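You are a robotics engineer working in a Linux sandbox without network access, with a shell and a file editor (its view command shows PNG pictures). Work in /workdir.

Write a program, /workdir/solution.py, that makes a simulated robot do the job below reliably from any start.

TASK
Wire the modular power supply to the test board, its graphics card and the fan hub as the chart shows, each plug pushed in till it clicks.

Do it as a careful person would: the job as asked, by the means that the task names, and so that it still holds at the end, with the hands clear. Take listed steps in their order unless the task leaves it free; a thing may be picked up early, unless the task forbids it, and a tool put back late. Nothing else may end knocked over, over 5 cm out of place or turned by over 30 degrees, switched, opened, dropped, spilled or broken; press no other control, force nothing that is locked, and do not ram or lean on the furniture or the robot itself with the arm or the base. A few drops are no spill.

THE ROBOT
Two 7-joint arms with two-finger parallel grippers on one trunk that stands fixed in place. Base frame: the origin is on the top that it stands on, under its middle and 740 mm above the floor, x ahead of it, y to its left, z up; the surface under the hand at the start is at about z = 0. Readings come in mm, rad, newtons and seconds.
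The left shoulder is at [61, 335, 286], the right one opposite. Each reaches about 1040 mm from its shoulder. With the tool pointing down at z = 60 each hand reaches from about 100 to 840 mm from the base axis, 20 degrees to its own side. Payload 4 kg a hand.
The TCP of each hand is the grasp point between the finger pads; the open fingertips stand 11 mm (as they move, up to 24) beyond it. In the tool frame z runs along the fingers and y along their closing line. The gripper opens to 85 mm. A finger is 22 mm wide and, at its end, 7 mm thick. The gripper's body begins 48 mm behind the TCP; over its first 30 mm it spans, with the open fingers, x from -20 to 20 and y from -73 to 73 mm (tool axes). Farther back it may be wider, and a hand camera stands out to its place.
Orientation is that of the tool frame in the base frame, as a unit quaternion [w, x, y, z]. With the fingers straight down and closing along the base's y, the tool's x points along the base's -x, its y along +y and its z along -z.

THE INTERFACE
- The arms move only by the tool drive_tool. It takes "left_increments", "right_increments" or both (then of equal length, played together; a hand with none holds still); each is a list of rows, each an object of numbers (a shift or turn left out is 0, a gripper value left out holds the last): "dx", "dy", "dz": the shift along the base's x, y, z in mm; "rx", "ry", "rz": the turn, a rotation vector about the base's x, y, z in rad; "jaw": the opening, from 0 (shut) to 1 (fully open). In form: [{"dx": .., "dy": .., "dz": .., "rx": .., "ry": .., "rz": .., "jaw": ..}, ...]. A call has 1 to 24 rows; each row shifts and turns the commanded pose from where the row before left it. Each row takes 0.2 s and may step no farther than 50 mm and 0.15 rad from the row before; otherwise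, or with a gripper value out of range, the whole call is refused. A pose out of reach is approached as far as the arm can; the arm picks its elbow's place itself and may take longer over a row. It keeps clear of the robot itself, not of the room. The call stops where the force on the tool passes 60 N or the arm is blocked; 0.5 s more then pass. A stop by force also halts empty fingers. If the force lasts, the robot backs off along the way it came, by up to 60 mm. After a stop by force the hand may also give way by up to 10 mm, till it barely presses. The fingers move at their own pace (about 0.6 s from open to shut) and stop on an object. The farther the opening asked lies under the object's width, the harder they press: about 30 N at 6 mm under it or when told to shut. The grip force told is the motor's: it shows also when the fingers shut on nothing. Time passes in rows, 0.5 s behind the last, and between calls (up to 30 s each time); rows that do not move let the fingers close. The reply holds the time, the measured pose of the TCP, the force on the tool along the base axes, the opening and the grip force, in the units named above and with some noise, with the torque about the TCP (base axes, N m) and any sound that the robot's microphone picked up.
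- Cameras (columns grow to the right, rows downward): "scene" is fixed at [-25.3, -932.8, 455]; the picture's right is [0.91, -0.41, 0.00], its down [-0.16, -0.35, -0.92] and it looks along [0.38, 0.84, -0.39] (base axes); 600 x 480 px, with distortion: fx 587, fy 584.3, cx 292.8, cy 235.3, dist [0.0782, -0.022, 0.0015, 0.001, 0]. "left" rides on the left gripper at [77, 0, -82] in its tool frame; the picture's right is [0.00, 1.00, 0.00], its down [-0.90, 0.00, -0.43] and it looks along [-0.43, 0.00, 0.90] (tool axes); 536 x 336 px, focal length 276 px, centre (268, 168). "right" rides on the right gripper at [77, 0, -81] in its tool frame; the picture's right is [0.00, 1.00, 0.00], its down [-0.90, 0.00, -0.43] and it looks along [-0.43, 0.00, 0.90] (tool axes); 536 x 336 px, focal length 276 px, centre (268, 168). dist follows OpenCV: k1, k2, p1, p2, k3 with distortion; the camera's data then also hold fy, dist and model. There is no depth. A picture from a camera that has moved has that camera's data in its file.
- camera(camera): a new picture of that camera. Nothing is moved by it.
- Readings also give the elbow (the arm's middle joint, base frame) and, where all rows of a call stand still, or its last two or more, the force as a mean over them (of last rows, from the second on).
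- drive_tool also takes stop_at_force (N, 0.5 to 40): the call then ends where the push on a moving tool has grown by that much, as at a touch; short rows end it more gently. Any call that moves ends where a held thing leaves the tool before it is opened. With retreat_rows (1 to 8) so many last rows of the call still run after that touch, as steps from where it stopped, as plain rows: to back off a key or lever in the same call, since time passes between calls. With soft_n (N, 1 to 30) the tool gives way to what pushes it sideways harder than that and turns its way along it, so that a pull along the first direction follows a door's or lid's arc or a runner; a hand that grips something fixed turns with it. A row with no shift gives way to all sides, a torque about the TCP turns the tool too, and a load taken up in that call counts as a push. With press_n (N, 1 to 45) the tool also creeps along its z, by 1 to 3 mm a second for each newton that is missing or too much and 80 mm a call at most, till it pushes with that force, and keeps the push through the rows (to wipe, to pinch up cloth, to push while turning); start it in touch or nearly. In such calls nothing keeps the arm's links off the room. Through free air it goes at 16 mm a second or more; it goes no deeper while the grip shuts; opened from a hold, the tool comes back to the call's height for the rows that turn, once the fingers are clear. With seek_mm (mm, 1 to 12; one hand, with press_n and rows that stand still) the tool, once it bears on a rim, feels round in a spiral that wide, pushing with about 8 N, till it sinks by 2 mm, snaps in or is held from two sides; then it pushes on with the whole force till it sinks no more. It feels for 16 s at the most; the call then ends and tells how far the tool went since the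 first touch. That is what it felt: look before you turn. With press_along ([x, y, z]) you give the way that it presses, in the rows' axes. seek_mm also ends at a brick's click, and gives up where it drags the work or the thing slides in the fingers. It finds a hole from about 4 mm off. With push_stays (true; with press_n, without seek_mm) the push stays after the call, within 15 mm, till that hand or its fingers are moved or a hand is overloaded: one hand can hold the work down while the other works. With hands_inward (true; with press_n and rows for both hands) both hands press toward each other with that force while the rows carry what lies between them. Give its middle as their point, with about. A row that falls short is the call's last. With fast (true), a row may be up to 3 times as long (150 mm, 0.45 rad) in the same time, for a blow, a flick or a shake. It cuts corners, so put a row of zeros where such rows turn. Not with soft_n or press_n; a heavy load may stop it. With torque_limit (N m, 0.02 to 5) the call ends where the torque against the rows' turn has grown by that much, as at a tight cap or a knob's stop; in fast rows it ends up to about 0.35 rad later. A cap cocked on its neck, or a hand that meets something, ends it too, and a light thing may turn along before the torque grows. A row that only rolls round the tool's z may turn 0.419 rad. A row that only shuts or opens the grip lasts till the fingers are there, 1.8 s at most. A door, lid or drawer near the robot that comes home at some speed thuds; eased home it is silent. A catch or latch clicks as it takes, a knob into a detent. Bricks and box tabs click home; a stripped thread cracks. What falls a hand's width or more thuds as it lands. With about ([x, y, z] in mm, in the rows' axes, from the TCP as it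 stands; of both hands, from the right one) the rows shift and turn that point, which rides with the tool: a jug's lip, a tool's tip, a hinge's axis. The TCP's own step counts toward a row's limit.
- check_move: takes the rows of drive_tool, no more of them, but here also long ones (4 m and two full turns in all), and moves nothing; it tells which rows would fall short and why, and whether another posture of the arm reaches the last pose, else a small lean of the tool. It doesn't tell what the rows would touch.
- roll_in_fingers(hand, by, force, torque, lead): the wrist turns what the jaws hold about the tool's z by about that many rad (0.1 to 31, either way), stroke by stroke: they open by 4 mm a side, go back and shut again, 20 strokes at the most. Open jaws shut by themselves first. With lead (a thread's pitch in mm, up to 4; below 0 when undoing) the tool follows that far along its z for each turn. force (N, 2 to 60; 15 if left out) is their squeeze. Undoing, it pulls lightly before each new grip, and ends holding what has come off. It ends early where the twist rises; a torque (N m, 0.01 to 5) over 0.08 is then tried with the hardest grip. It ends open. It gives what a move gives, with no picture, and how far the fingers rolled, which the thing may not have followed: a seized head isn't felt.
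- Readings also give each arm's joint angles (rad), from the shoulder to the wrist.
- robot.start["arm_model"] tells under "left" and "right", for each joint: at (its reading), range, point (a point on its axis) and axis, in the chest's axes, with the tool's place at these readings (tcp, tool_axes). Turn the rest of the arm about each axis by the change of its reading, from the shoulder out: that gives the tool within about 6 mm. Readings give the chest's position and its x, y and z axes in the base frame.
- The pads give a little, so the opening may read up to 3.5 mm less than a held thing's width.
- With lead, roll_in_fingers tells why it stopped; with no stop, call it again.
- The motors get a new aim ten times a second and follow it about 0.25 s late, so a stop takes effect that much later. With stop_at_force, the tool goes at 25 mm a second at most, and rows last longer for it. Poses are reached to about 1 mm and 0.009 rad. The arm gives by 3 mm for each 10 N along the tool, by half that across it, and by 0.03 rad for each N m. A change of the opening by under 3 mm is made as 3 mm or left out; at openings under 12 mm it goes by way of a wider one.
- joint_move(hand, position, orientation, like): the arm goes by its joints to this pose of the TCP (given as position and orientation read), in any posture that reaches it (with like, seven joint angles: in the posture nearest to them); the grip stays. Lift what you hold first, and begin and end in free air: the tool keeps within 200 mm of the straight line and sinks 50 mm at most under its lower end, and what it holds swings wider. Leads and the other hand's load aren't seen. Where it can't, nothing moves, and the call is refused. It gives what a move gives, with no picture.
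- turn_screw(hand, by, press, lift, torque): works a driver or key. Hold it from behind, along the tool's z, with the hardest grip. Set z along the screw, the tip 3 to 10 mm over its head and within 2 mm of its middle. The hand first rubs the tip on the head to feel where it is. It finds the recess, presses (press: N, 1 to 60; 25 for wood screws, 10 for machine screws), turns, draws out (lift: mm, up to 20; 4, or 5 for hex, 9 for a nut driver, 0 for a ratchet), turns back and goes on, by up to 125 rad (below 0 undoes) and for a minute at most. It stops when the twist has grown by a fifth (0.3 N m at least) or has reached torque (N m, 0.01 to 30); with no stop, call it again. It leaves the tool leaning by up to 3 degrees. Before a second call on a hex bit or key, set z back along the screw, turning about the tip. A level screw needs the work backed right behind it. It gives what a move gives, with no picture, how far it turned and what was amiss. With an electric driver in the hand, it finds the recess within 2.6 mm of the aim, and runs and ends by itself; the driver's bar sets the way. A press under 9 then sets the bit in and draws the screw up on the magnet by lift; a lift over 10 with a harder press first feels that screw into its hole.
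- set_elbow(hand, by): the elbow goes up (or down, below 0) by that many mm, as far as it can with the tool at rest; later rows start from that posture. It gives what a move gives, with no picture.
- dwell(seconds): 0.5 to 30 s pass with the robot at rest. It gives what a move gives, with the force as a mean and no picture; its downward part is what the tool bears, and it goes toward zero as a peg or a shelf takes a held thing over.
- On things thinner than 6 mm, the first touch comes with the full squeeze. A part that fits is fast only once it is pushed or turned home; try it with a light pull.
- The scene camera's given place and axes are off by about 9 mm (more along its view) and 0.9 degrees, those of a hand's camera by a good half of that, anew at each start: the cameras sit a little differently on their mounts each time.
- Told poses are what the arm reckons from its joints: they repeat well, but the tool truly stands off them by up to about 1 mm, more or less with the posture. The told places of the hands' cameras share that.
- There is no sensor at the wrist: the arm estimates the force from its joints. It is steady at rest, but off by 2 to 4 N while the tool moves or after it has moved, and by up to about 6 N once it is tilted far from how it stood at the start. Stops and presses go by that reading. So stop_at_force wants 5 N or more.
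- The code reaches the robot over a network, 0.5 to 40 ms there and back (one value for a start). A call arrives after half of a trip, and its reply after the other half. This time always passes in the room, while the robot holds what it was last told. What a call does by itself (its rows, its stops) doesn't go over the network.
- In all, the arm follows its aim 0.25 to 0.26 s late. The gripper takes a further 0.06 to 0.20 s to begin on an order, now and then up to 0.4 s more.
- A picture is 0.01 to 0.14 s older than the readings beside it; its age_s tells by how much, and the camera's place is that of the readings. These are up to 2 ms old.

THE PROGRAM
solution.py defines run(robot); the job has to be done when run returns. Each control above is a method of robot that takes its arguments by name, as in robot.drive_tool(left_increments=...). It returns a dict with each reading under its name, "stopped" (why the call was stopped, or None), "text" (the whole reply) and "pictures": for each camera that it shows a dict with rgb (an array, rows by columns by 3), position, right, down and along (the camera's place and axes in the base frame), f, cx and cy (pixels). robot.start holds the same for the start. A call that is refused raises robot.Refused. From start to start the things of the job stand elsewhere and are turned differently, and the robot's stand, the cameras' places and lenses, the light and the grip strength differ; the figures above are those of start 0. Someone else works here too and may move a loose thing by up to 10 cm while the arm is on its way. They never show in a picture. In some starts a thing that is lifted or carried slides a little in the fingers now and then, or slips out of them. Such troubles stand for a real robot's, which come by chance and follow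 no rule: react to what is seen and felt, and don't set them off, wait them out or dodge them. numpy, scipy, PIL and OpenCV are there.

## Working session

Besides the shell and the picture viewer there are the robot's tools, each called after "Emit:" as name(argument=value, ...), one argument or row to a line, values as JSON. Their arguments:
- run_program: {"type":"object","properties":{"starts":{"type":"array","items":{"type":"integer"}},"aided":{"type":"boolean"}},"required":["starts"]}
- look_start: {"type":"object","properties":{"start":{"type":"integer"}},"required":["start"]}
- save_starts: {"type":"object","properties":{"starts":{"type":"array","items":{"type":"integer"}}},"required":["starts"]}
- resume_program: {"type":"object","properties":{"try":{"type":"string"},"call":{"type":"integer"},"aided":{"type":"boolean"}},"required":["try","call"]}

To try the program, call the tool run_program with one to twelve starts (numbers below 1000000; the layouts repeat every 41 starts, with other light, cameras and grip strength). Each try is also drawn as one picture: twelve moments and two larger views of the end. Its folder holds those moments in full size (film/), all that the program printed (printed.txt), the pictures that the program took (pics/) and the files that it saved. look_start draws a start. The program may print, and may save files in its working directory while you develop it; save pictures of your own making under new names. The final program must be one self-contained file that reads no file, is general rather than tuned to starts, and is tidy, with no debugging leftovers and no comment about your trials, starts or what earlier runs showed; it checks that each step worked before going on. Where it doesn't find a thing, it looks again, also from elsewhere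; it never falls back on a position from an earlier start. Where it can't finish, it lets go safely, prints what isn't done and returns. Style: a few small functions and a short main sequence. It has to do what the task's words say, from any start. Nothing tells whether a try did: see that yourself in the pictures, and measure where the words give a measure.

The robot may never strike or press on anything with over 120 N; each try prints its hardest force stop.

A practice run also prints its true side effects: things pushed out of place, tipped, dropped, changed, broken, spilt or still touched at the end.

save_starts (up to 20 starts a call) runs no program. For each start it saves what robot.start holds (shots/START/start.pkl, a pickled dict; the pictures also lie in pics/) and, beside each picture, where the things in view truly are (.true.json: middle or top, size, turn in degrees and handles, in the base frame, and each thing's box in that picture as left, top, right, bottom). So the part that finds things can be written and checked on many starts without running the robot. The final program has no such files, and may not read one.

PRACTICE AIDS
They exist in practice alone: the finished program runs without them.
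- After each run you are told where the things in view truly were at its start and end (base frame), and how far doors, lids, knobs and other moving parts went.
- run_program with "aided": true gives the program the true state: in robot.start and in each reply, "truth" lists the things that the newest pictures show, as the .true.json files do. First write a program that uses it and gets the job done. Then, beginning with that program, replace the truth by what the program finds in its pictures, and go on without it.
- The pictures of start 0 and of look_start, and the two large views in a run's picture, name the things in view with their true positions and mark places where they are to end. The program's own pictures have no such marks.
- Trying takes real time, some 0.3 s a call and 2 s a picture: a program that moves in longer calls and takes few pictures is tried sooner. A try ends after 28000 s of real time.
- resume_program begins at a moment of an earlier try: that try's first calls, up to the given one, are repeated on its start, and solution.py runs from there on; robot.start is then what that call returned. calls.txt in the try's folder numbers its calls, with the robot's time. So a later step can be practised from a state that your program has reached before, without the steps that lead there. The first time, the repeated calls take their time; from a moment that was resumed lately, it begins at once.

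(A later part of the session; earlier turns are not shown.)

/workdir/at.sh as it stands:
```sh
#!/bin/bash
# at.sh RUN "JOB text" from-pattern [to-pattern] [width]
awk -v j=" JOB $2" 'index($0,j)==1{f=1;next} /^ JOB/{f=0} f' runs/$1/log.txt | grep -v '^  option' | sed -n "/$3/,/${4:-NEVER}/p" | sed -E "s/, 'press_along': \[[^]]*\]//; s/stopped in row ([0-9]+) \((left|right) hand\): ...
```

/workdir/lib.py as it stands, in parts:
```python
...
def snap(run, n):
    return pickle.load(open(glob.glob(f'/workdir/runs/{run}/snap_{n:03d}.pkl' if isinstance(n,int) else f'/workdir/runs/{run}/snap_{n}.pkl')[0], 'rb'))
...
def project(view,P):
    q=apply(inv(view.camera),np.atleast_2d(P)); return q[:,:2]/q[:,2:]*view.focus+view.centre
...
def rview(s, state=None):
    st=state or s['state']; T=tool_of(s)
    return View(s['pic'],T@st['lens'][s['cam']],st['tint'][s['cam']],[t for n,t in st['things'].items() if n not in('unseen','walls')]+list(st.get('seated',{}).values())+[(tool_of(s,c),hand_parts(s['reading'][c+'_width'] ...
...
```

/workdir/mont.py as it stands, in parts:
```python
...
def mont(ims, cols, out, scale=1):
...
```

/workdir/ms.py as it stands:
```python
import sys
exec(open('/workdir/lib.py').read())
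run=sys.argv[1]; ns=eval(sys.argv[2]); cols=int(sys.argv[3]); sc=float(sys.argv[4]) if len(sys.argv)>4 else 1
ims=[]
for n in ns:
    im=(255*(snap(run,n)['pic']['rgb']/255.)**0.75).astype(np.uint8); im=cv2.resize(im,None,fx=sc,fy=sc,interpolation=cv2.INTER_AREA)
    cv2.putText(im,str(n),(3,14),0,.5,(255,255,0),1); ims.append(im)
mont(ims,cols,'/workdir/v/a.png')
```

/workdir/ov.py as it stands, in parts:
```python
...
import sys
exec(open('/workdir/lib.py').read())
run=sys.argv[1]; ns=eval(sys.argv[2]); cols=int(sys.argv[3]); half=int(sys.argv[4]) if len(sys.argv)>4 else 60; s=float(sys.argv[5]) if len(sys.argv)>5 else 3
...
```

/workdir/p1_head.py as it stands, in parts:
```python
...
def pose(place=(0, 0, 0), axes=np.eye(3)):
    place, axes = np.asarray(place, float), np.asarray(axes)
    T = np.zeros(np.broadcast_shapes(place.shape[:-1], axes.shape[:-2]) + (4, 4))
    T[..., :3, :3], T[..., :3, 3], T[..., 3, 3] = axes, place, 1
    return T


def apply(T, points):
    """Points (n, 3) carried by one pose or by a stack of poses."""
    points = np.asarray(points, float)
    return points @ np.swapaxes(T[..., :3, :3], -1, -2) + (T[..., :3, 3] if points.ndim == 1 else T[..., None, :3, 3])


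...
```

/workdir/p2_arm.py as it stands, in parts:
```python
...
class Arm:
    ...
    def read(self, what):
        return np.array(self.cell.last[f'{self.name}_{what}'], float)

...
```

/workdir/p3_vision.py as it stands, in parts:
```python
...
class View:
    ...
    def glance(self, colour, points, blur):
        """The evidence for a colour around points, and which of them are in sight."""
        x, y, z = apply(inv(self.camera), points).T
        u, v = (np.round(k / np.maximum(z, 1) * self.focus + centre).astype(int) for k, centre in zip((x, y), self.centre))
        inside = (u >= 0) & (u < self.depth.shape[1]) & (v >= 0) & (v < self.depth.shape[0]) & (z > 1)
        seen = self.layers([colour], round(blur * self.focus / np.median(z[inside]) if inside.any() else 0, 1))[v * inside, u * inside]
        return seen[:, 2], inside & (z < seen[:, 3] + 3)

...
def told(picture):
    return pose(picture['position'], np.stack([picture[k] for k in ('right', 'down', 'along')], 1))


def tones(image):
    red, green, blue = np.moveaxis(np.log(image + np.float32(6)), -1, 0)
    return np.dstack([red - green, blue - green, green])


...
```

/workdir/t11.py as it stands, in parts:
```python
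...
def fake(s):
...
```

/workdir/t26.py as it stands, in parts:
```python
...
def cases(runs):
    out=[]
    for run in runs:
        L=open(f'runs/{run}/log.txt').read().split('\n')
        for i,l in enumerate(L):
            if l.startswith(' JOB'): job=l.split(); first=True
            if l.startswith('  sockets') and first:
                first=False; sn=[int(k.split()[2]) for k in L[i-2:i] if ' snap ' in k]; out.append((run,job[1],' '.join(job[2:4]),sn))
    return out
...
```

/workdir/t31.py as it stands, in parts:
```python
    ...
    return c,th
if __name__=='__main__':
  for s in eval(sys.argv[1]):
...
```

View /workdir/v/a.png

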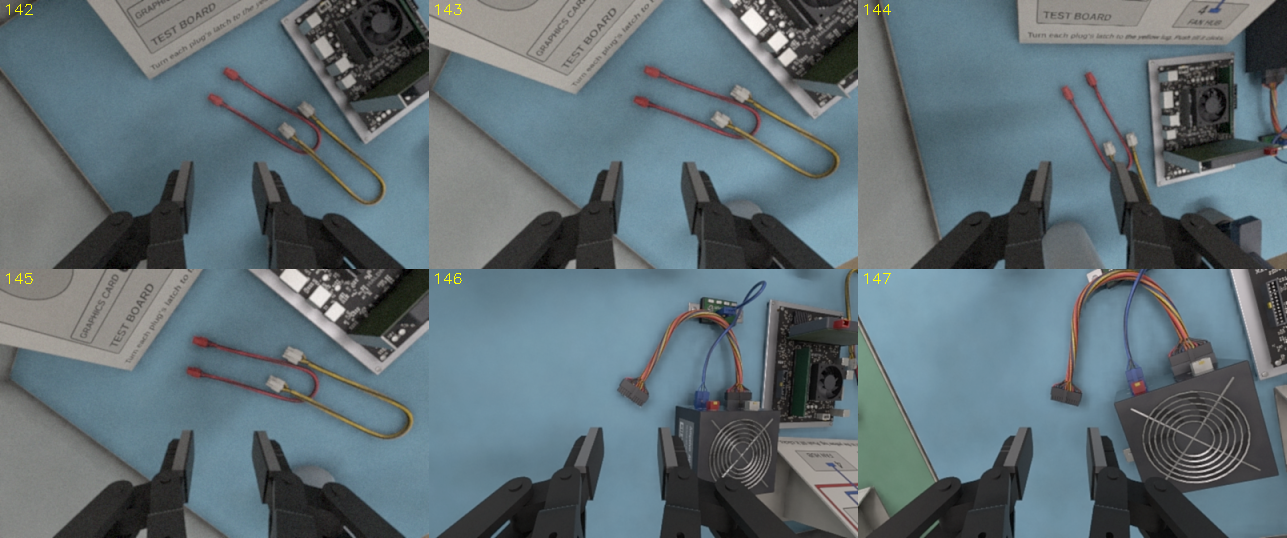

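```bash
cd /workdir && cat > t32.py <<'E'
from t11 import *
def farpairs(run):
    """pairs of far views taken by find_plugs"""
    L=open(f'runs/{run}/log.txt').read().split('\n'); job=None; out=[]; prev=None
    for l in L:
        if l.startswith(' JOB'): job=l.split(); prev=None
        elif job and l.startswith('    #') and ' snap ' in l:
            n=int(l.split()[2]); s=snap(run,n)
            if told(s['pic'])[2,3]>300 and not any(s['state'].get('grip',{}).values()):
                if prev==n-1: out.append((job[1],job[2][0],job[-1],n-1,n)); prev=None
                else: prev=n
    return out
def truths(ss,colour,c):
    th={}
    for s in ss:
        for t in s['truth']:
            if t['name'].startswith(colour) and 'plug' in t['name'] and all(norm(T[:3,3]-t['centre'])>20 for T,_ in c.seated.values()): th[tuple(t['centre'])]=t
    return list(th.values())
if __name__=='__main__':
  for run in sys.argv[1:]:
    for colour,fx,att,a,b in farpairs(run):
        ss=[snap(run,a),snap(run,b)]; c=fake(ss[1]); vs=[rview(s) for s in ss]; txt=''
        for t in truths(ss,colour,c):
            pts=np.mgrid[-12:13:3,-12:13:3,-12:13:3].reshape(3,-1).T+np.array(t['centre'],float); pts=pts[pts[:,2]>3]
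            ev,seen=np.array([v.glance(colour,pts,4.5) for v in vs]).transpose(1,0,2); votes=((ev+1)*seen).sum(0)/2; k=votes.argmax()
            tone=[]
            for v,sn in zip(vs,seen[:,k]):
                u=project(v,apply(pose(),[t['centre']]))[0].round().astype(int)
                if sn and 2<u[0]<533 and 2<u[1]<333: tone.append(np.median(v.tones[u[1]-2:u[1]+3,u[0]-2:u[0]+3].reshape(-1,3),0))
            txt+=f" {votes[k]:.2f}/{int(seen[:,k].sum())}{np.mean(tone,0).round(2) if tone else ''}"
        print(run[4:],colour[:3],fx,att,a,txt.replace('  ',' '),flush=True)
E
(python3 t32.py 019_start3 019_start9 > v/o1.txt &  python3 t32.py 019_start10 019_start17 > v/o2.txt; wait); cat v/o1.txt v/o2.txt | sed 's/start//' | sort -k2,2 -s | awk 'NF>5' | cut -c1-90
```

```text
3 bla p 0 8  1.94/2[ 0.43 -0.14 -1.08] 1.94/2[ 0.41 -0.14 -1.2 ]
3 bla p 1 32  0.97/1[ 0.37 -0.12 -1. ] 1.81/2[ 0.36 -0.13 -0.57]
3 bla t 0 48  1.88/2[ 0.36 -0.13 -0.78]
3 bla t 1 55  1.88/2[ 0.37 -0.13 -0.69]
3 bla t 2 62  0.93/1[ 0.43 -0.15 -1.12] 1.88/2[ 0.38 -0.14 -0.67]
9 bla p 0 8  1.86/2[ 0.35 -0.12 -0.62] 1.89/2[ 0.35 -0.11 -0.77]
9 bla p 1 32  1.93/2[ 0.35 -0.11 -0.85] 1.94/2[ 0.35 -0.12 -0.97]
9 bla t 0 48  1.90/2[ 0.35 -0.12 -0.68]
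9 bla t 1 55  1.90/2[ 0.37 -0.12 -0.72]
9 bla t 2 61  1.90/2[ 0.41 -0.14 -0.76]
10 bla p 0 8  1.94/2[ 0.36 -0.12 -0.99] 1.94/2[ 0.36 -0.11 -0.98]
10 bla t 0 28  1.89/2[ 0.37 -0.12 -0.68]
10 bla t 2 38  1.22/2[ 0.5 -0.12 -1.89]
10 bla t 2 44  0.00/0
17 bla p 0 8  1.94/2[ 0.35 -0.11 -0.94] 1.94/2[ 0.34 -0.11 -1.01]
17 bla t 0 24  1.89/2[ 0.35 -0.11 -0.71]
17 bla t 1 42  1.79/2[ 0.25 -0.05 -1.09]
17 bla t 2 49  1.71/2[ 0.32 -0.08 -1.15]
17 bla t 2 57  1.67/2[ 0.38 -0.17 -1.15]
17 bla t 2 65  1.72/2[ 0.15 -0.02 -1.34]
17 bla t 2 73  0.00/0
17 bla t 2 79  0.70/1[ 0.05 0.01 -1.65]
3 blu p 0 80  1.37/2[ 0.13 0.31 -0.39] 1.56/2[ 0.12 0.32 -0.46]
3 blu p 1 104  1.39/2[ 0.14 0.3 -0.35] 1.54/2[ 0.13 0.31 -0.37]
3 blu f 0 120  1.77/2[-0.25 0.52 -1.06]
3 blu f 1 127  1.73/2[-0.25 0.52 -1.02]
3 blu f 2 134  1.43/2[ 0.14 0.29 -0.35]
9 blu p 0 68  1.92/2[-0.08 0.45 -0.71] 1.90/2[-0.11 0.48 -0.72]
9 blu p 1 92  1.91/2[ 0.  0.41 -0.6 ] 1.71/2[ 0.09 0.35 -0.41]
9 blu f 0 118  0.94/1[-0.08 0.44 -0.77]
9 blu f 0 124  0.55/1[ 0.1  0.28 -1.35]
10 blu p 0 54  1.88/2[ 0.05 0.39 -0.52] 1.80/2[ 0.08 0.35 -0.59]
10 blu p 1 78  1.81/2[ 0.09 0.36 -0.48] 1.76/2[ 0.1  0.34 -0.49]
10 blu f 0 94  1.69/2[ 0.12 0.33 -0.52]
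17 blu p 0 89  1.89/2[ 0.03 0.41 -0.6 ] 1.32/2[ 0.11 0.16 -1. ]
17 blu f 0 105  1.53/2[ 0.14 0.31 -0.44]
17 blu f 1 119  1.50/2[ 0.19 0.24 -0.93]
17 blu f 1 127  0.00/0
17 blu f 1 133  1.54/2[ 0.57 -0.12 -0.82]
17 blu f 1 139  0.00/0
17 blu f 1 145  1.27/2[ 0.24 0.16 -1.28]
17 blu f 2 155  0.86/1
17 blu f 2 161  0.00/0
17 blu f 2 169  1.39/2[ 0.5 -0.1 -0.85]
17 blu f 2 177  0.80/1[-0.01 0.37 -0.97]
17 blu f 2 183  1.26/2[ 0.19 0.16 -1.25]
3 red t 0 312  1.74/2[ 1.34 -0.11 -0.95] 1.65/2[ 1.23 -0.12 -0.73]
3 red p 0 332  1.70/2[ 1.47 -0.05 -1.28]
3 red p 1 339  1.73/2[ 1.5 -0.06 -1.17]
9 red t 0 201  1.61/2[ 1.15 -0.12 -0.74] 1.60/2[ 1.18 -0.12 -0.81]
9 red t 1 210  1.58/2[ 1.12 -0.1 -0.67] 1.56/2[ 1.1 -0.13 -0.69]
9 red p 0 230  1.15/2[ 1.34 -0.07 -1.27]
9 red p 0 236  0.73/1[ 1.44 -0.08 -1.41]
9 red p 1 244  1.67/2[ 1.33 -0.09 -1.09]
9 red p 2 271  0.79/1[ 1.23 0.02 -1.35]
10 red t 0 172  1.62/2[ 1.25 -0.12 -0.81] 1.51/2[ 1.14 -0.12 -0.65]
10 red t 1 185  1.72/2[ 1.44 -0.12 -1.21] 1.65/2[ 1.37 -0.13 -0.95]
10 red t 2 192  0.74/2[ 0.32 -0.13 -1.03] 0.98/2[ 0.77 -0.1 -1.23]
10 red p 0 212  0.87/2[ 1.1 -0.11 -1.16]
17 red t 0 326  1.70/2[ 1.33 -0.13 -1.11] 0.05/1[ 0.31 -0.11 -0.38]
17 red p 0 346  1.63/2[ 1.33 -0.04 -1.34]
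17 red p 1 353  1.24/2[ 1.01 -0.08 -0.64]
3 whi t 0 148  1.87/2[ 0.34 -0.17 0.22] 1.87/2[ 0.34 -0.18 0.19]
3 whi t 1 172  1.85/2[ 0.34 -0.19 -0.01] 1.54/2[ 0.39 -0.34 -0.23]
3 whi p 0 190  1.62/2[ 0.36 -0.22 -0.09]
3 whi p 0 200  1.45/2
3 whi p 0 204  0.04/1
3 whi p 0 210  1.05/2[ 0.39 -0.4 -0.34]
3 whi p 0 216  1.35/2[ 0.47 -0.71 -0.44]
3 whi p 1 226  1.43/2[ 0.35 -0.21 -0.17]
3 whi p 1 236  1.41/2[ 0.44 -0.53 -0.4 ]
3 whi p 1 246  0.00/0
3 whi p 1 252  1.37/2[ 0.39 -0.38 -0.21]
3 whi p 1 258  1.37/2[ 0.48 -0.76 -0.4 ]
3 whi p 2 266  1.48/2[ 0.35 -0.22 -0.27]
3 whi p 2 278  1.31/2[ 0.38 -0.41 -0.36]
3 whi p 2 284  0.00/0
3 whi p 2 290  0.23/1[ 0.23 -0.11 -1.74]
3 whi p 2 300  1.33/2[ 0.48 -0.75 -0.44]
9 whi t 0 142  1.90/2[ 0.33 -0.17 0.3 ] 1.90/2[ 0.33 -0.18 0.28]
9 whi t 0 144  1.89/2[ 0.34 -0.16 0.3 ] 1.89/2[ 0.34 -0.16 0.35]
9 whi t 0 146  0.00/0 0.33/1[ 0.34 -0.2 -0.35]
9 whi t 0 148  1.87/2[ 0.34 -0.17 0.32] 1.85/2[ 0.34 -0.18 0.3 ]
9 whi t 0 150  0.95/1[ 0.35 -0.19 0.13] 1.90/2[ 0.35 -0.19 0.12]
9 whi t 1 154  1.90/2[ 0.34 -0.16 0.32] 1.89/2[ 0.34 -0.17 0.29]
9 whi p 0 174  1.85/2[ 0.34 -0.18 0.16]
10 whi t 0 108  1.87/2[ 0.34 -0.17 0.26] 1.88/2[ 0.33 -0.17 0.23]
10 whi p 0 130  1.88/2[ 0.34 -0.17 0.15]
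17 whi t 0 193  1.86/2[ 0.34 -0.17 0.27] 1.86/2[ 0.34 -0.17 0.24]
17 whi t 1 217  1.87/2[ 0.35 -0.19 -0.04] 0.20/1
17 whi t 2 224  1.87/2[ 0.34 -0.18 0.11] 0.95/1[ 0.35 -0.18 0.04]
17 whi t 2 230  1.89/2[ 0.34 -0.18 0.01] 0.99/2[ 0.34 -0.17 -0.17]
17 whi t 2 236  0.00/0 0.89/1[ 0.33 -0.17 -0.32]
17 whi t 2 242  1.90/2[ 0.33 -0.17 0.07] 0.00/0
17 whi t 2 248  1.81/2[ 0.33 -0.16 0.07] 1.74/2[ 0.33 -0.17 -0.21]
17 whi p 0 266  1.27/2[ 0.36 -0.22 -0.07] 1.65/2[ 0.34 -0.18 -0.11]
17 whi p 0 268  1.43/2[ 0.37 -0.29 -0.32] 1.55/2[ 0.36 -0.21 -0.38]
17 whi p 0 270  0.48/1[ 0.39 -0.33 -1.11] 0.72/1[ 0.34 -0.17 -0.62]
17 whi p 0 272  1.41/2[ 0.37 -0.29 -0.13] 1.51/2[ 0.35 -0.18 -0.14]
17 whi p 0 274  1.22/2[ 0.36 -0.23 -0.25] 1.27/2[ 0.43 -0.45 -0.54]
17 whi p 1 278  1.20/2[ 0.36 -0.22 -0.11] 1.63/2[ 0.35 -0.19 -0.03]
17 whi p 1 282  0.05/1[ 0.26 -0.15 -1.23] 0.00/0
17 whi p 1 286  0.36/1[ 0.35 -0.21 -1.11] 0.75/1[ 0.32 -0.16 -0.57]
17 whi p 1 290  0.00/0 0.00/0
17 whi p 1 296  1.24/2[ 0.37 -0.28 -0.29] 1.37/2[ 0.43 -0.45 -0.41]
17 whi p 2 310  0.73/2[ 0.34 -0.17 -0.54] 0.76/1[ 0.35 -0.18 -0.05]
17 whi p 2 316  0.82/1[ 0.46 -0.64 -0.24] 0.84/1[ 0.37 -0.21 -0.48]
17 whi p 2 318  0.20/1 0.79/1[ 0.34 -0.18 -0.52]
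17 whi p 2 320  1.29/2[ 0.41 -0.38 -0.33] 1.22/2[ 0.36 -0.2 -0.36]
17 whi p 2 322  1.20/2[ 0.37 -0.24 -0.35] 1.30/2[ 0.42 -0.43 -0.38]
```

```bash
cd /workdir && ./at.sh 019_start3 "white power supply 0" "fixture" "no loose" 120 | grep -v " jm " | grep -v snap| head -24;  python3 - <<'E'
import sys
exec(open('/workdir/lib.py').read())
ims=[]
for run,n,col in (('019_start3',190,'white'),('019_start3',192,'white'),('019_start17',266,'white'),('019_start17',121,'blue'),('019_start17',49,'black'),('019_start9',236,'red')):
    s=snap(run,n); v=rview(s); im=(255*(s['pic']['rgb']/255.)**0.75).astype(np.uint8).copy()
    for t in s['truth']:
        if t['name'].startswith(col) and 'plug' in t['name']: cv2.circle(im,tuple(project(v,np.array(t['centre'],float))[0].astype(int).tolist()),22,(255,0,255),1)
    cv2.putText(im,run+' '+str(n),(3,14),0,.5,(255,255,0),1); ims.append(im)
mont(ims,3,'/workdir/v/a.png')
E
```

```text
fixture power supply [461.4 -92.8 0. 0. 0. -0.1] [-0.5 -0.1 0. 0. 0. 0.1] [0.5 0.78]
spot white [286.4 141.7 25.5] [0 0 0] | truth-est [104.4 34.3 11.7] yaw -1.0 tilt 42 z [18.0,59.0]
plug white [280.8 109.8 17.5] [-92 11 -8] 0.22 0.17 -0.06 | truth-est [-64.3 96.1 20.9] yaw -1.0 tilt 42 z [18.0,59.0]
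plug white [298.9 48.5 24.4] [-15 14 -1] 0.2 0.15 -0.22 | truth-est [ 50.8 144.5 25.3] yaw -1.0 tilt 42 z [18.0,59.0]
spot white [377.6 181.9 29.3] [0 0 0] | truth-est [13.2 -5.9 7.9] yaw -1.0 tilt 42 z [18.0,59.0]
plug white [390.8 106.7 20.3] [ 92 -11 46] 0.04 0.13 -0.12 | truth-est [ 71.2 -10.8 23.3] yaw 0.0 tilt 1 z [23.0,61.0]
plug white [303.1 179.1 16.9] [-166 4 -11] 0.12 0.11 0.25 | truth-est [-68.3 18.8 19.1] yaw -1.0 tilt 42 z [18.0,59.0]
spot white [130.6 624.8 29.1] [0 0 0] | truth-est [ 260.2 -447.8 8.1] yaw 1.0 tilt 42 z [18.0,59.0]
spot white [174.9 624.5 31.9] [0 0 0] | truth-est [ 215.9 -447.5 5.3] yaw 1.0 tilt 42 z [18.0,59.0]
spot white [130.6 624.8 29.1] [0 0 0] | truth-est [ 260.2 -447.8 8.1] yaw 1.0 tilt 42 z [18.0,59.0]
spot white [174.9 624.5 31.9] [0 0 0] | truth-est [ 215.9 -447.5 5.3] yaw 1.0 tilt 42 z [18.0,59.0]
spot white [444.1 630.4 35. ] [0 0 0] | truth-est [ -53.3 -453.4 2.2] yaw 1.0 tilt 42 z [18.0,59.0]
spot white [474.8 630.2 38.3] [0 0 0] | truth-est [ -84. -453.2 -1.1] yaw 1.0 tilt 42 z [18.0,59.0]
spot white [362.5 61.9 22.2] [0 0 0] | truth-est [ 28.3 115.1 15. ] yaw 1.0 tilt 42 z [18.0,59.0]
plug white [297.7 30.6 9.8] [-178 1 39] 0.15 0.22 -0.13 | truth-est [-81.7 -94.3 109.2] yaw 1.0 tilt 42 z [18.0,59.0]
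plug white [321. 31.3 9.8] [ -1 2 -34] 0.12 0.25 -0.02 | truth-est [ 66. 105.1 105.3] yaw 1.0 tilt 42 z [18.0,59.0]
spot white [213.9 190.5 27. ] [0 0 0] | truth-est [176.9 -13.5 10.2] yaw 1.0 tilt 42 z [18.0,59.0]
plug white [195.1 208.8 17.6] [88 -4 11] 0.08 0.21 0.01 | truth-est [ -15.4 -179.8 57.1] yaw 1.0 tilt 42 z [18.0,59.0]
plug white [198.1 188.9 21.6] [ 88 2 -97] 0.34 0.32 -0.26 | truth-est [ 2. 5.5 -186.7] yaw 1.0 tilt 42 z [18.0,59.0]
whi-p: no loose white plug was found
```

View /workdir/v/a.png

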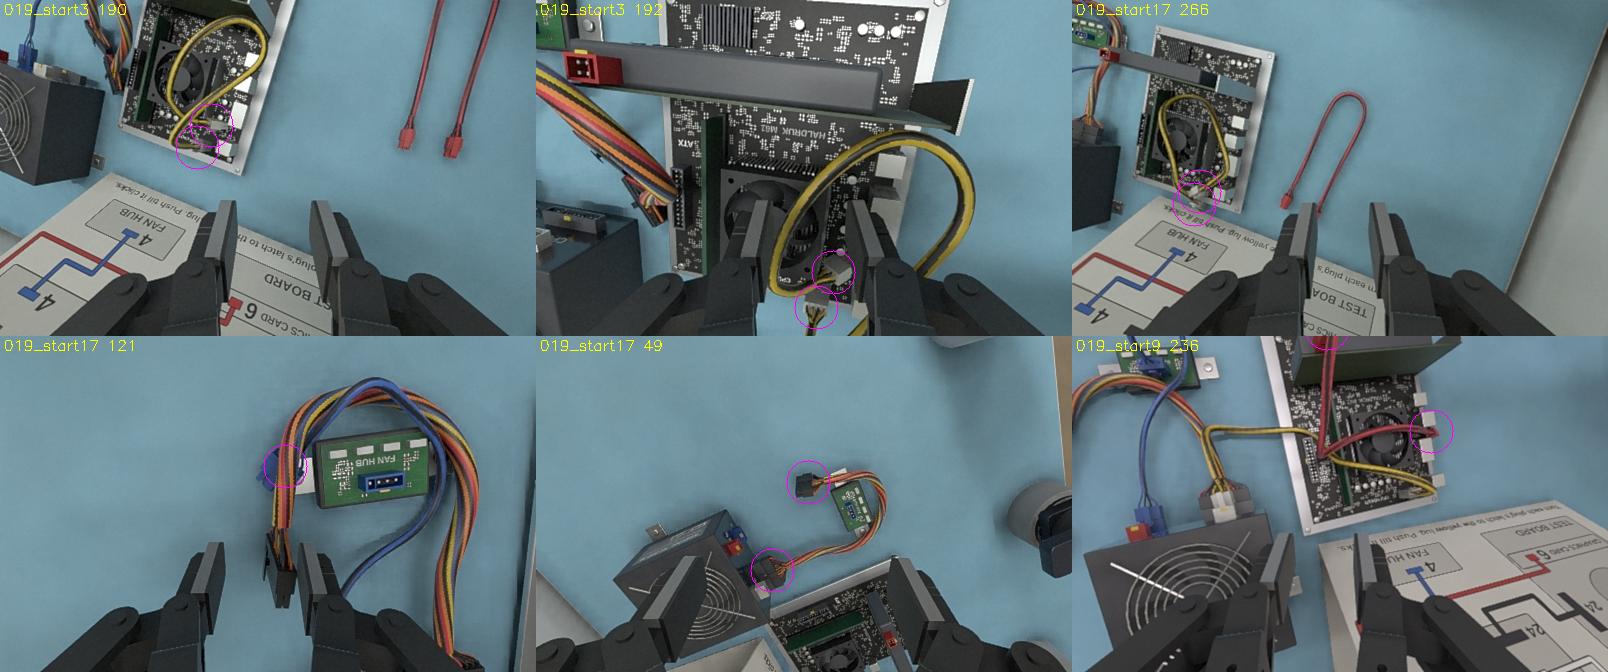

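```bash
cd /workdir && for r in 3 9 10 17; do echo == $r; awk '/^ JOB blue/{exit} /^ JOB black test/{f=1} f' runs/019_start$r/log.txt | grep -E '^  plug|^ (pick|laid|JOB|fixture)|^  option|pop' | cut -c1-150 | sed -E 's/ +/ /g' | head -24; done; python3 ms.py 019_start3 "[48,55,62]" 3 0.9; cp v/a.png v/b.png;  python3 ms.py 019_start9 "[48,55,61]" 3 0.9; python3 -c "
import cv2,numpy as np; cv2.imwrite('v/a.png',np.vstack([cv2.imread('v/b.png'),cv2.imread('v/a.png')]))"
```

```text
== 3
 JOB black test board 0
 fixture test board [311.1 121.6 0. 0. 0. -0. ] [ 3.6 1.3 0. 0. 0. -0.9] [0.4 0.54]
 plug black [ 323.7 -174. 6.3] [-17 5 1] 0.14 0.27 0.83 | truth-est [ 0.4 0.7 -0.8] yaw -17.0 tilt 86 z [-1.0, 16.0]
 option handover left 10 [-1. -0. -0.2] 12 40.8 1.6 181.6
 option handover left 20 [-0.9 -0. -0.3] 8 41.0 1.6 113.7
 option handover left 0 [-1. -0. 0.] 13 40.5 3.4 182.2
 option handover left 30 [-0.9 -0. -0.5] 6 43.0 1.9 113.8
 option handover left 10 [1. 0. 0.2] 12 40.8 4.9 183.2
 option handover right 0 [1. 0. 0.] 13 40.5 2.5 181.7
 option handover right 0 [-1. -0. 0.] 13 40.5 2.6 114.7
 option handover right 10 [-1. -0. -0.2] 12 40.8 2.4 113.5
 option handover right 10 [1. 0. 0.2] 12 40.8 2.8 182.2
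 option handover right 20 [-0.9 -0. -0.3] 8 41.0 8.3 115.6
 option lead left 0 [-1. -0. 0.] -43 33.0 1.6 183.8
 option lead left 15 [-1. -0. -0.3] -47 33.2 1.5 117.7
 option lead left 0 [-1. -0. 0.] -53 33.7 1.6 184.5
 option lead left 15 [-1. -0. -0.3] -57 33.8 1.5 117.9
 option lead left -15 [-1. 0. 0.3] -38 34.7 2.1 134.5
 option lead right 0 [-1. -0. 0.] -43 33.0 1.9 116.8
 option lead right 0 [ 1. 0. -0.] -43 33.0 1.9 116.8
 option lead right -15 [-1. 0. 0.3] -38 34.7 1.3 120.8
 option lead right 0 [-1. -0. 0.] -53 33.7 2.4 116.3
 option lead right 0 [ 1. 0. -0.] -53 33.7 2.4 117.0
 option table left 10 [-1. -0. -0.2] -10 35.4 1.6 96.2
== 9
 JOB black test board 0
 fixture test board [261.9 22.4 0. 0. 0. -0. ] [-7.9 0.7 0. 0. 0. 0.3] [0.44 0.57]
 plug black [ 264.7 -284.5 5.5] [-18 1 -1] 0.12 0.32 0.87 | truth-est [-0.3 -0.3 -0.6] yaw -17.0 tilt 90 z [0.0, 14.0]
 option handover left 10 [1. 0. 0.2] 12 42.7 6.0 185.7
 option handover left 10 [-1. -0. -0.2] 12 42.7 6.6 186.0
 option handover left 0 [1. 0. 0.] 13 41.4 8.4 185.6
 option handover left -10 [ 1. 0. -0.2] 17 44.6 5.2 187.3
 option handover left 0 [-1. -0. 0.] 13 41.4 8.6 134.3
 option handover right -10 [-1. -0. 0.2] 17 44.6 5.2 115.8
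 option handover right -10 [ 1. 0. -0.2] 17 44.6 8.1 188.7
 option lead left -15 [ 1. 0. -0.3] -38 39.1 4.2 191.2
 option lead left -15 [-1. -0. 0.3] -38 39.1 4.6 191.4
 option lead left -15 [ 1. 0. -0.3] -48 39.5 5.3 192.1
 option lead left -15 [-1. -0. 0.3] -48 39.5 5.6 192.3
 option lead left 0 [ 1. -0. 0.] -43 37.3 8.3 191.5
 option lead right -15 [-1. -0. 0.3] -38 39.1 5.1 128.2
 option lead right -30 [-0.9 -0. 0.5] -73 43.4 2.4 131.4
 option lead right -15 [-1. -0. 0.3] -48 39.5 6.7 128.3
 option lead right -15 [-1. -0. 0.3] -27 43.1 3.5 130.6
 option lead right -15 [ 1. 0. -0.3] -38 39.1 8.0 129.1
 option table left 10 [1. 0. 0.2] -7 37.9 4.9 100.4
 option table left 10 [-1. -0. -0.2] -7 37.9 5.6 100.7
 option table left -10 [ 1. 0. -0.2] -6 38.1 5.8 101.0
 option table left -10 [-1. -0. 0.2] -6 38.1 6.0 101.1
== 10
 JOB black test board 0
 fixture test board [361.6 74.7 0. 0. 0. 0.2] [ 3. 3.3 0. 0. 0. -0.1] [0.4 0.54]
 plug black [ 370.6 -244. 4.6] [-28 3 1] 0.2 0.31 0.85 | truth-est [-0.8 -2.6 0.1] yaw -27.0 tilt 86 z [-1.0, 16.0]
 option socket left 60 [0.5 0. 0.9] -21 46.7 10.4 56.0
 pick socket left body 60 -21 [ 370.6 -244. 4.6 1.8 2.7 -27.7] 56
 JOB black test board 1
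 JOB black test board 2
 fixture test board [361.3 72.5 0. 0. 0. -0.1] [-0.3 -2.2 0. 0. 0. -0.2] [0.35 0.39]
 plug black [256.1 -25.6 25.6] [-87 0 57] 0.11 0.14 -0.02 | truth-est [-11.1 12.1 13.4] yaw 176.0 tilt 23 z [18.0, 70.0]
 plug black [256.8 -20.8 51.1] [179 -23 -71] 0.6 0.13 -0.08 | truth-est [ 13.4 4.3 -18.9] yaw 176.0 tilt 23 z [18.0, 70.0]
 plug black [251.8 -22.6 26.3] [-83 10 82] 0.18 0.19 0.09 | truth-est [-10.8 14.3 1. ] yaw 176.0 tilt 23 z [18.0, 70.0]
 plug black [327.8 -15. 36.5] [-109 -9 34] 0.01 0.17 -0.11 | truth-est [ 26.7 -61.5 45.7] yaw 176.0 tilt 23 z [18.0, 70.0]
 plug black [ 541.7 -213.9 15.3] [ 5 83 -83] 0.04 0.33 -0.01 | truth-est [-21.5 125. 100.2] yaw -1.0 tilt 91 z [24.0, 38.0]
 plug black [ 521.8 -220.5 45.8] [ 4 -76 -91] 0.08 0.29 -0.17 | truth-est [-28.8 -91. 117.4] yaw -1.0 tilt 91 z [24.0, 38.0]
 plug black [ 3.1 -28.4 43.3] [-77 -14 160] 0.01 0.17 0.6 | truth-est [ 43.2 -232.3 -78.3] yaw 176.0 tilt 23 z [18.0, 70.0]
== 17
 JOB black test board 0
 fixture test board [361.6 72. 0. 0. 0. 0. ] [-1. 0.8 0. 0. 0. -0.6] [0.4 0.56]
 plug black [ 380.1 -239. 7.3] [-22 0 1] 0.1 0.26 0.83 | truth-est [-0.2 0.6 -2.1] yaw -22.0 tilt 87 z [-1.0, 15.0]
 option socket left 60 [0.5 0. 0.9] -20 44.1 10.8 53.5
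 pick socket left body 60 -20 [ 380.1 -239. 7.3 1.4 -0.8 -22.3] 53
 JOB black test board 1
 fixture test board [361.7 72.2 0. 0. 0. -0.1] [ 0.1 0.2 0. 0. 0. -0.1] [0.33 0.54]
 plug black [ 315.1 -220.8 27.4] [-20 8 75] 0.1 0.32 0.63 | truth-est [ 0.6 -0.8 -0.8] yaw -46.0 tilt 82 z [-1.0, 57.0]
 option socket left 70 [0.3 0. 0.9] -22 68.6 14.5 78.7
 option socket left 60 [-0.5 -0. -0.9] -20 75.4 25.5 94.9
 pick socket left body 70 -22 [ 315.1 -220.8 27.4 75.7 -7. -22.5] 79
 JOB black test board 2
 fixture test board [361.1 72.1 0. 0. 0. 0. ] [-0.6 -0.2 0. 0. 0. 0.1] [0.39 0.56]
 plug black [ 323.4 -209.7 27.3] [-12 7 82] 0.07 0.29 0.49 | truth-est [ 0.4 -0.5 -0.8] yaw -48.0 tilt 83 z [-1.0, 57.0]
 plug black [ 312. -212.1 10.8] [-49 86 51] 0.23 0.13 -0.09 | truth-est [-8.4 3.3 -4.7] yaw -48.0 tilt 83 z [-1.0, 57.0]
 plug black [ 51.9 -324.4 27.6] [-178 5 -172] 0.06 0.02 0.54 | truth-est [-256.9 109. 6.1] yaw -48.0 tilt 83 z [-1.0, 57.0]
 plug black [ 48.8 -333.9 44.6] [-165 -13 -173] 0.03 0.02 0.55 | truth-est [-277.4 44.8 -55.1] yaw -48.0 tilt 83 z [-1.0, 57.0]
 plug black [ 547. -222.6 25.1] [-86 -49 174] 0.12 0.2 -0.2 | truth-est [-68.3 129.6 -87.2] yaw -1.0 tilt 93 z [23.0, 39.0]
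 plug black [ 523.8 -221.1 36.6] [ 47 -87 -137] 0.08 0.38 -0.05 | truth-est [ 3.9 -105.5 112.6] yaw -1.0 tilt 93 z [23.0, 39.0]
 plug black [ 5.1 23.8 62.3] [ 86 -9 -163] 0.04 0.12 0.78 | truth-est [-202. 313. -96.9] yaw -48.0 tilt 83 z [-1.0, 57.0]
 plug black [ 6.3 -29.3 53.5] [-88 -20 -9] 0.04 0.07 0.8 | truth-est [180.2 312.1 -40.2] yaw -48.0 tilt 83 z [-1.0, 57.0]
 plug black [ 544.3 -217.9 14.3] [180 -9 5] 0.05 0.19 -0.18 | truth-est [ 136.7 -110.1 5.8] yaw -1.0 tilt 93 z [23.0, 39.0]
 plug black [ 530.2 -228.8 45.7] [163 -58 -88] 0.13 0.17 -0.37 | truth-est [ 72.4 125.4 -90.4] yaw -1.0 tilt 93 z [23.0, 39.0]
 plug black [ 4.3 25.5 65.5] [ 87 -1 -165] 0.05 0.12 0.84 | truth-est [-211.5 319. -52.7] yaw -48.0 tilt 83 z [-1.0, 57.0]
```

View /workdir/v/a.png

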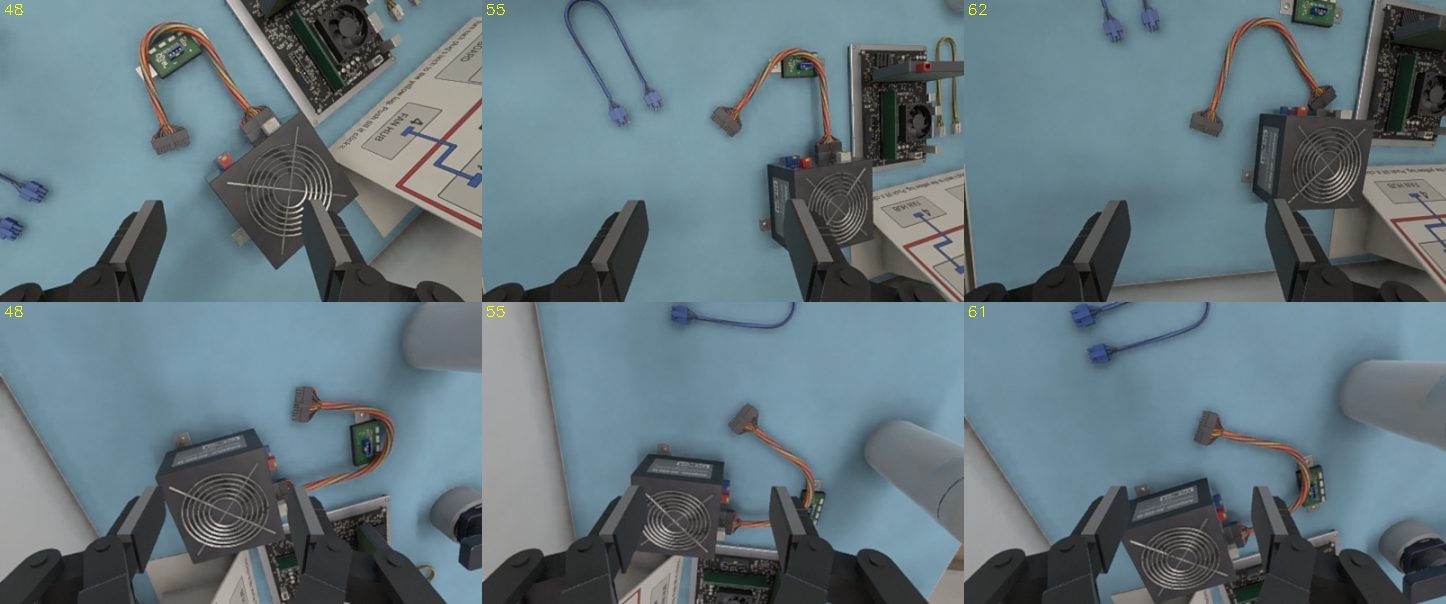

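```bash
cd /workdir && for r in 3 9; do echo == $r; awk '/^ JOB blue/{exit} /^ JOB black test/{f=1} f' runs/019_start$r/log.txt | grep -E '^  plug|^ (pick|laid)|pop' | cut -c1-130 | sed -E 's/ +/ /g' | head -24; done
```

```text
== 3
 plug black [ 323.7 -174. 6.3] [-17 5 1] 0.14 0.27 0.83 | truth-est [ 0.4 0.7 -0.8] yaw -17.0 tilt 86 z [-1.0, 16.0]
 pick table right body 0 -6 [ 323.7 -174. 6.3 1.3 4.9 -16.9] 96
 laid [ 317.5 -256.8 28.5 -28.5 11.7 -46.3]
 plug black [ 313.3 -241.3 5.6] [-46 5 1] 0.16 0.33 0.85 | truth-est [-0.2 -0.1 -0.2] yaw -46.0 tilt 85 z [-1.0, 16.0]
 pick table left body 10 -10 [ 313.3 -241.3 5.6 2.7 4.5 -45.6] 109
 #403 jm l 644.1 [404.3, -266.1, 90.5] e 0.3 q [1.2, 1.1, 0.1, 0.9, 0.2, 1.2, 2.3] dq 0.02 F [2.5, -1.1, -3.6] w 52.4 {'heard'
 laid [ 415.7 -268. 20.5 10.1 -8.2 -25.2]
 plug black [ 418.7 -261.3 4.9] [-17 0 0] 0.18 0.32 0.84 | truth-est [-0.5 0.6 0.3] yaw -17.0 tilt 90 z [0.0, 14.0]
 pick socket left body 60 -20 [ 418.7 -261.3 4.9 0.3 0. -17.3] 73
== 9
 plug black [ 264.7 -284.5 5.5] [-18 1 -1] 0.12 0.32 0.87 | truth-est [-0.3 -0.3 -0.6] yaw -17.0 tilt 90 z [0.0, 14.0]
 pick table left body 10 -7 [ 264.7 -284.5 5.5 -0.5 1.4 -17.8] 100
 laid [ 351.1 -347.4 39.1 -41.2 -16.5 9.9]
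 plug black [ 321.1 -353. 5.5] [-34 1 0] 0.15 0.36 0.89 | truth-est [-0.4 1. -0.5] yaw -34.0 tilt 90 z [0.0, 14.0]
 pick socket left body 60 -20 [ 321.1 -353. 5.5 0.7 0.8 -34.4] 74
 plug black [ 320.8 -353.1 5.2] [-34 0 0] 0.16 0.37 0.89 | truth-est [-0.2 1.2 -0.1] yaw -34.0 tilt 90 z [0.0, 14.0]
 pick socket left body 70 -19 [ 320.8 -353.1 5.2 0.4 0.1 -34.4] 81
```

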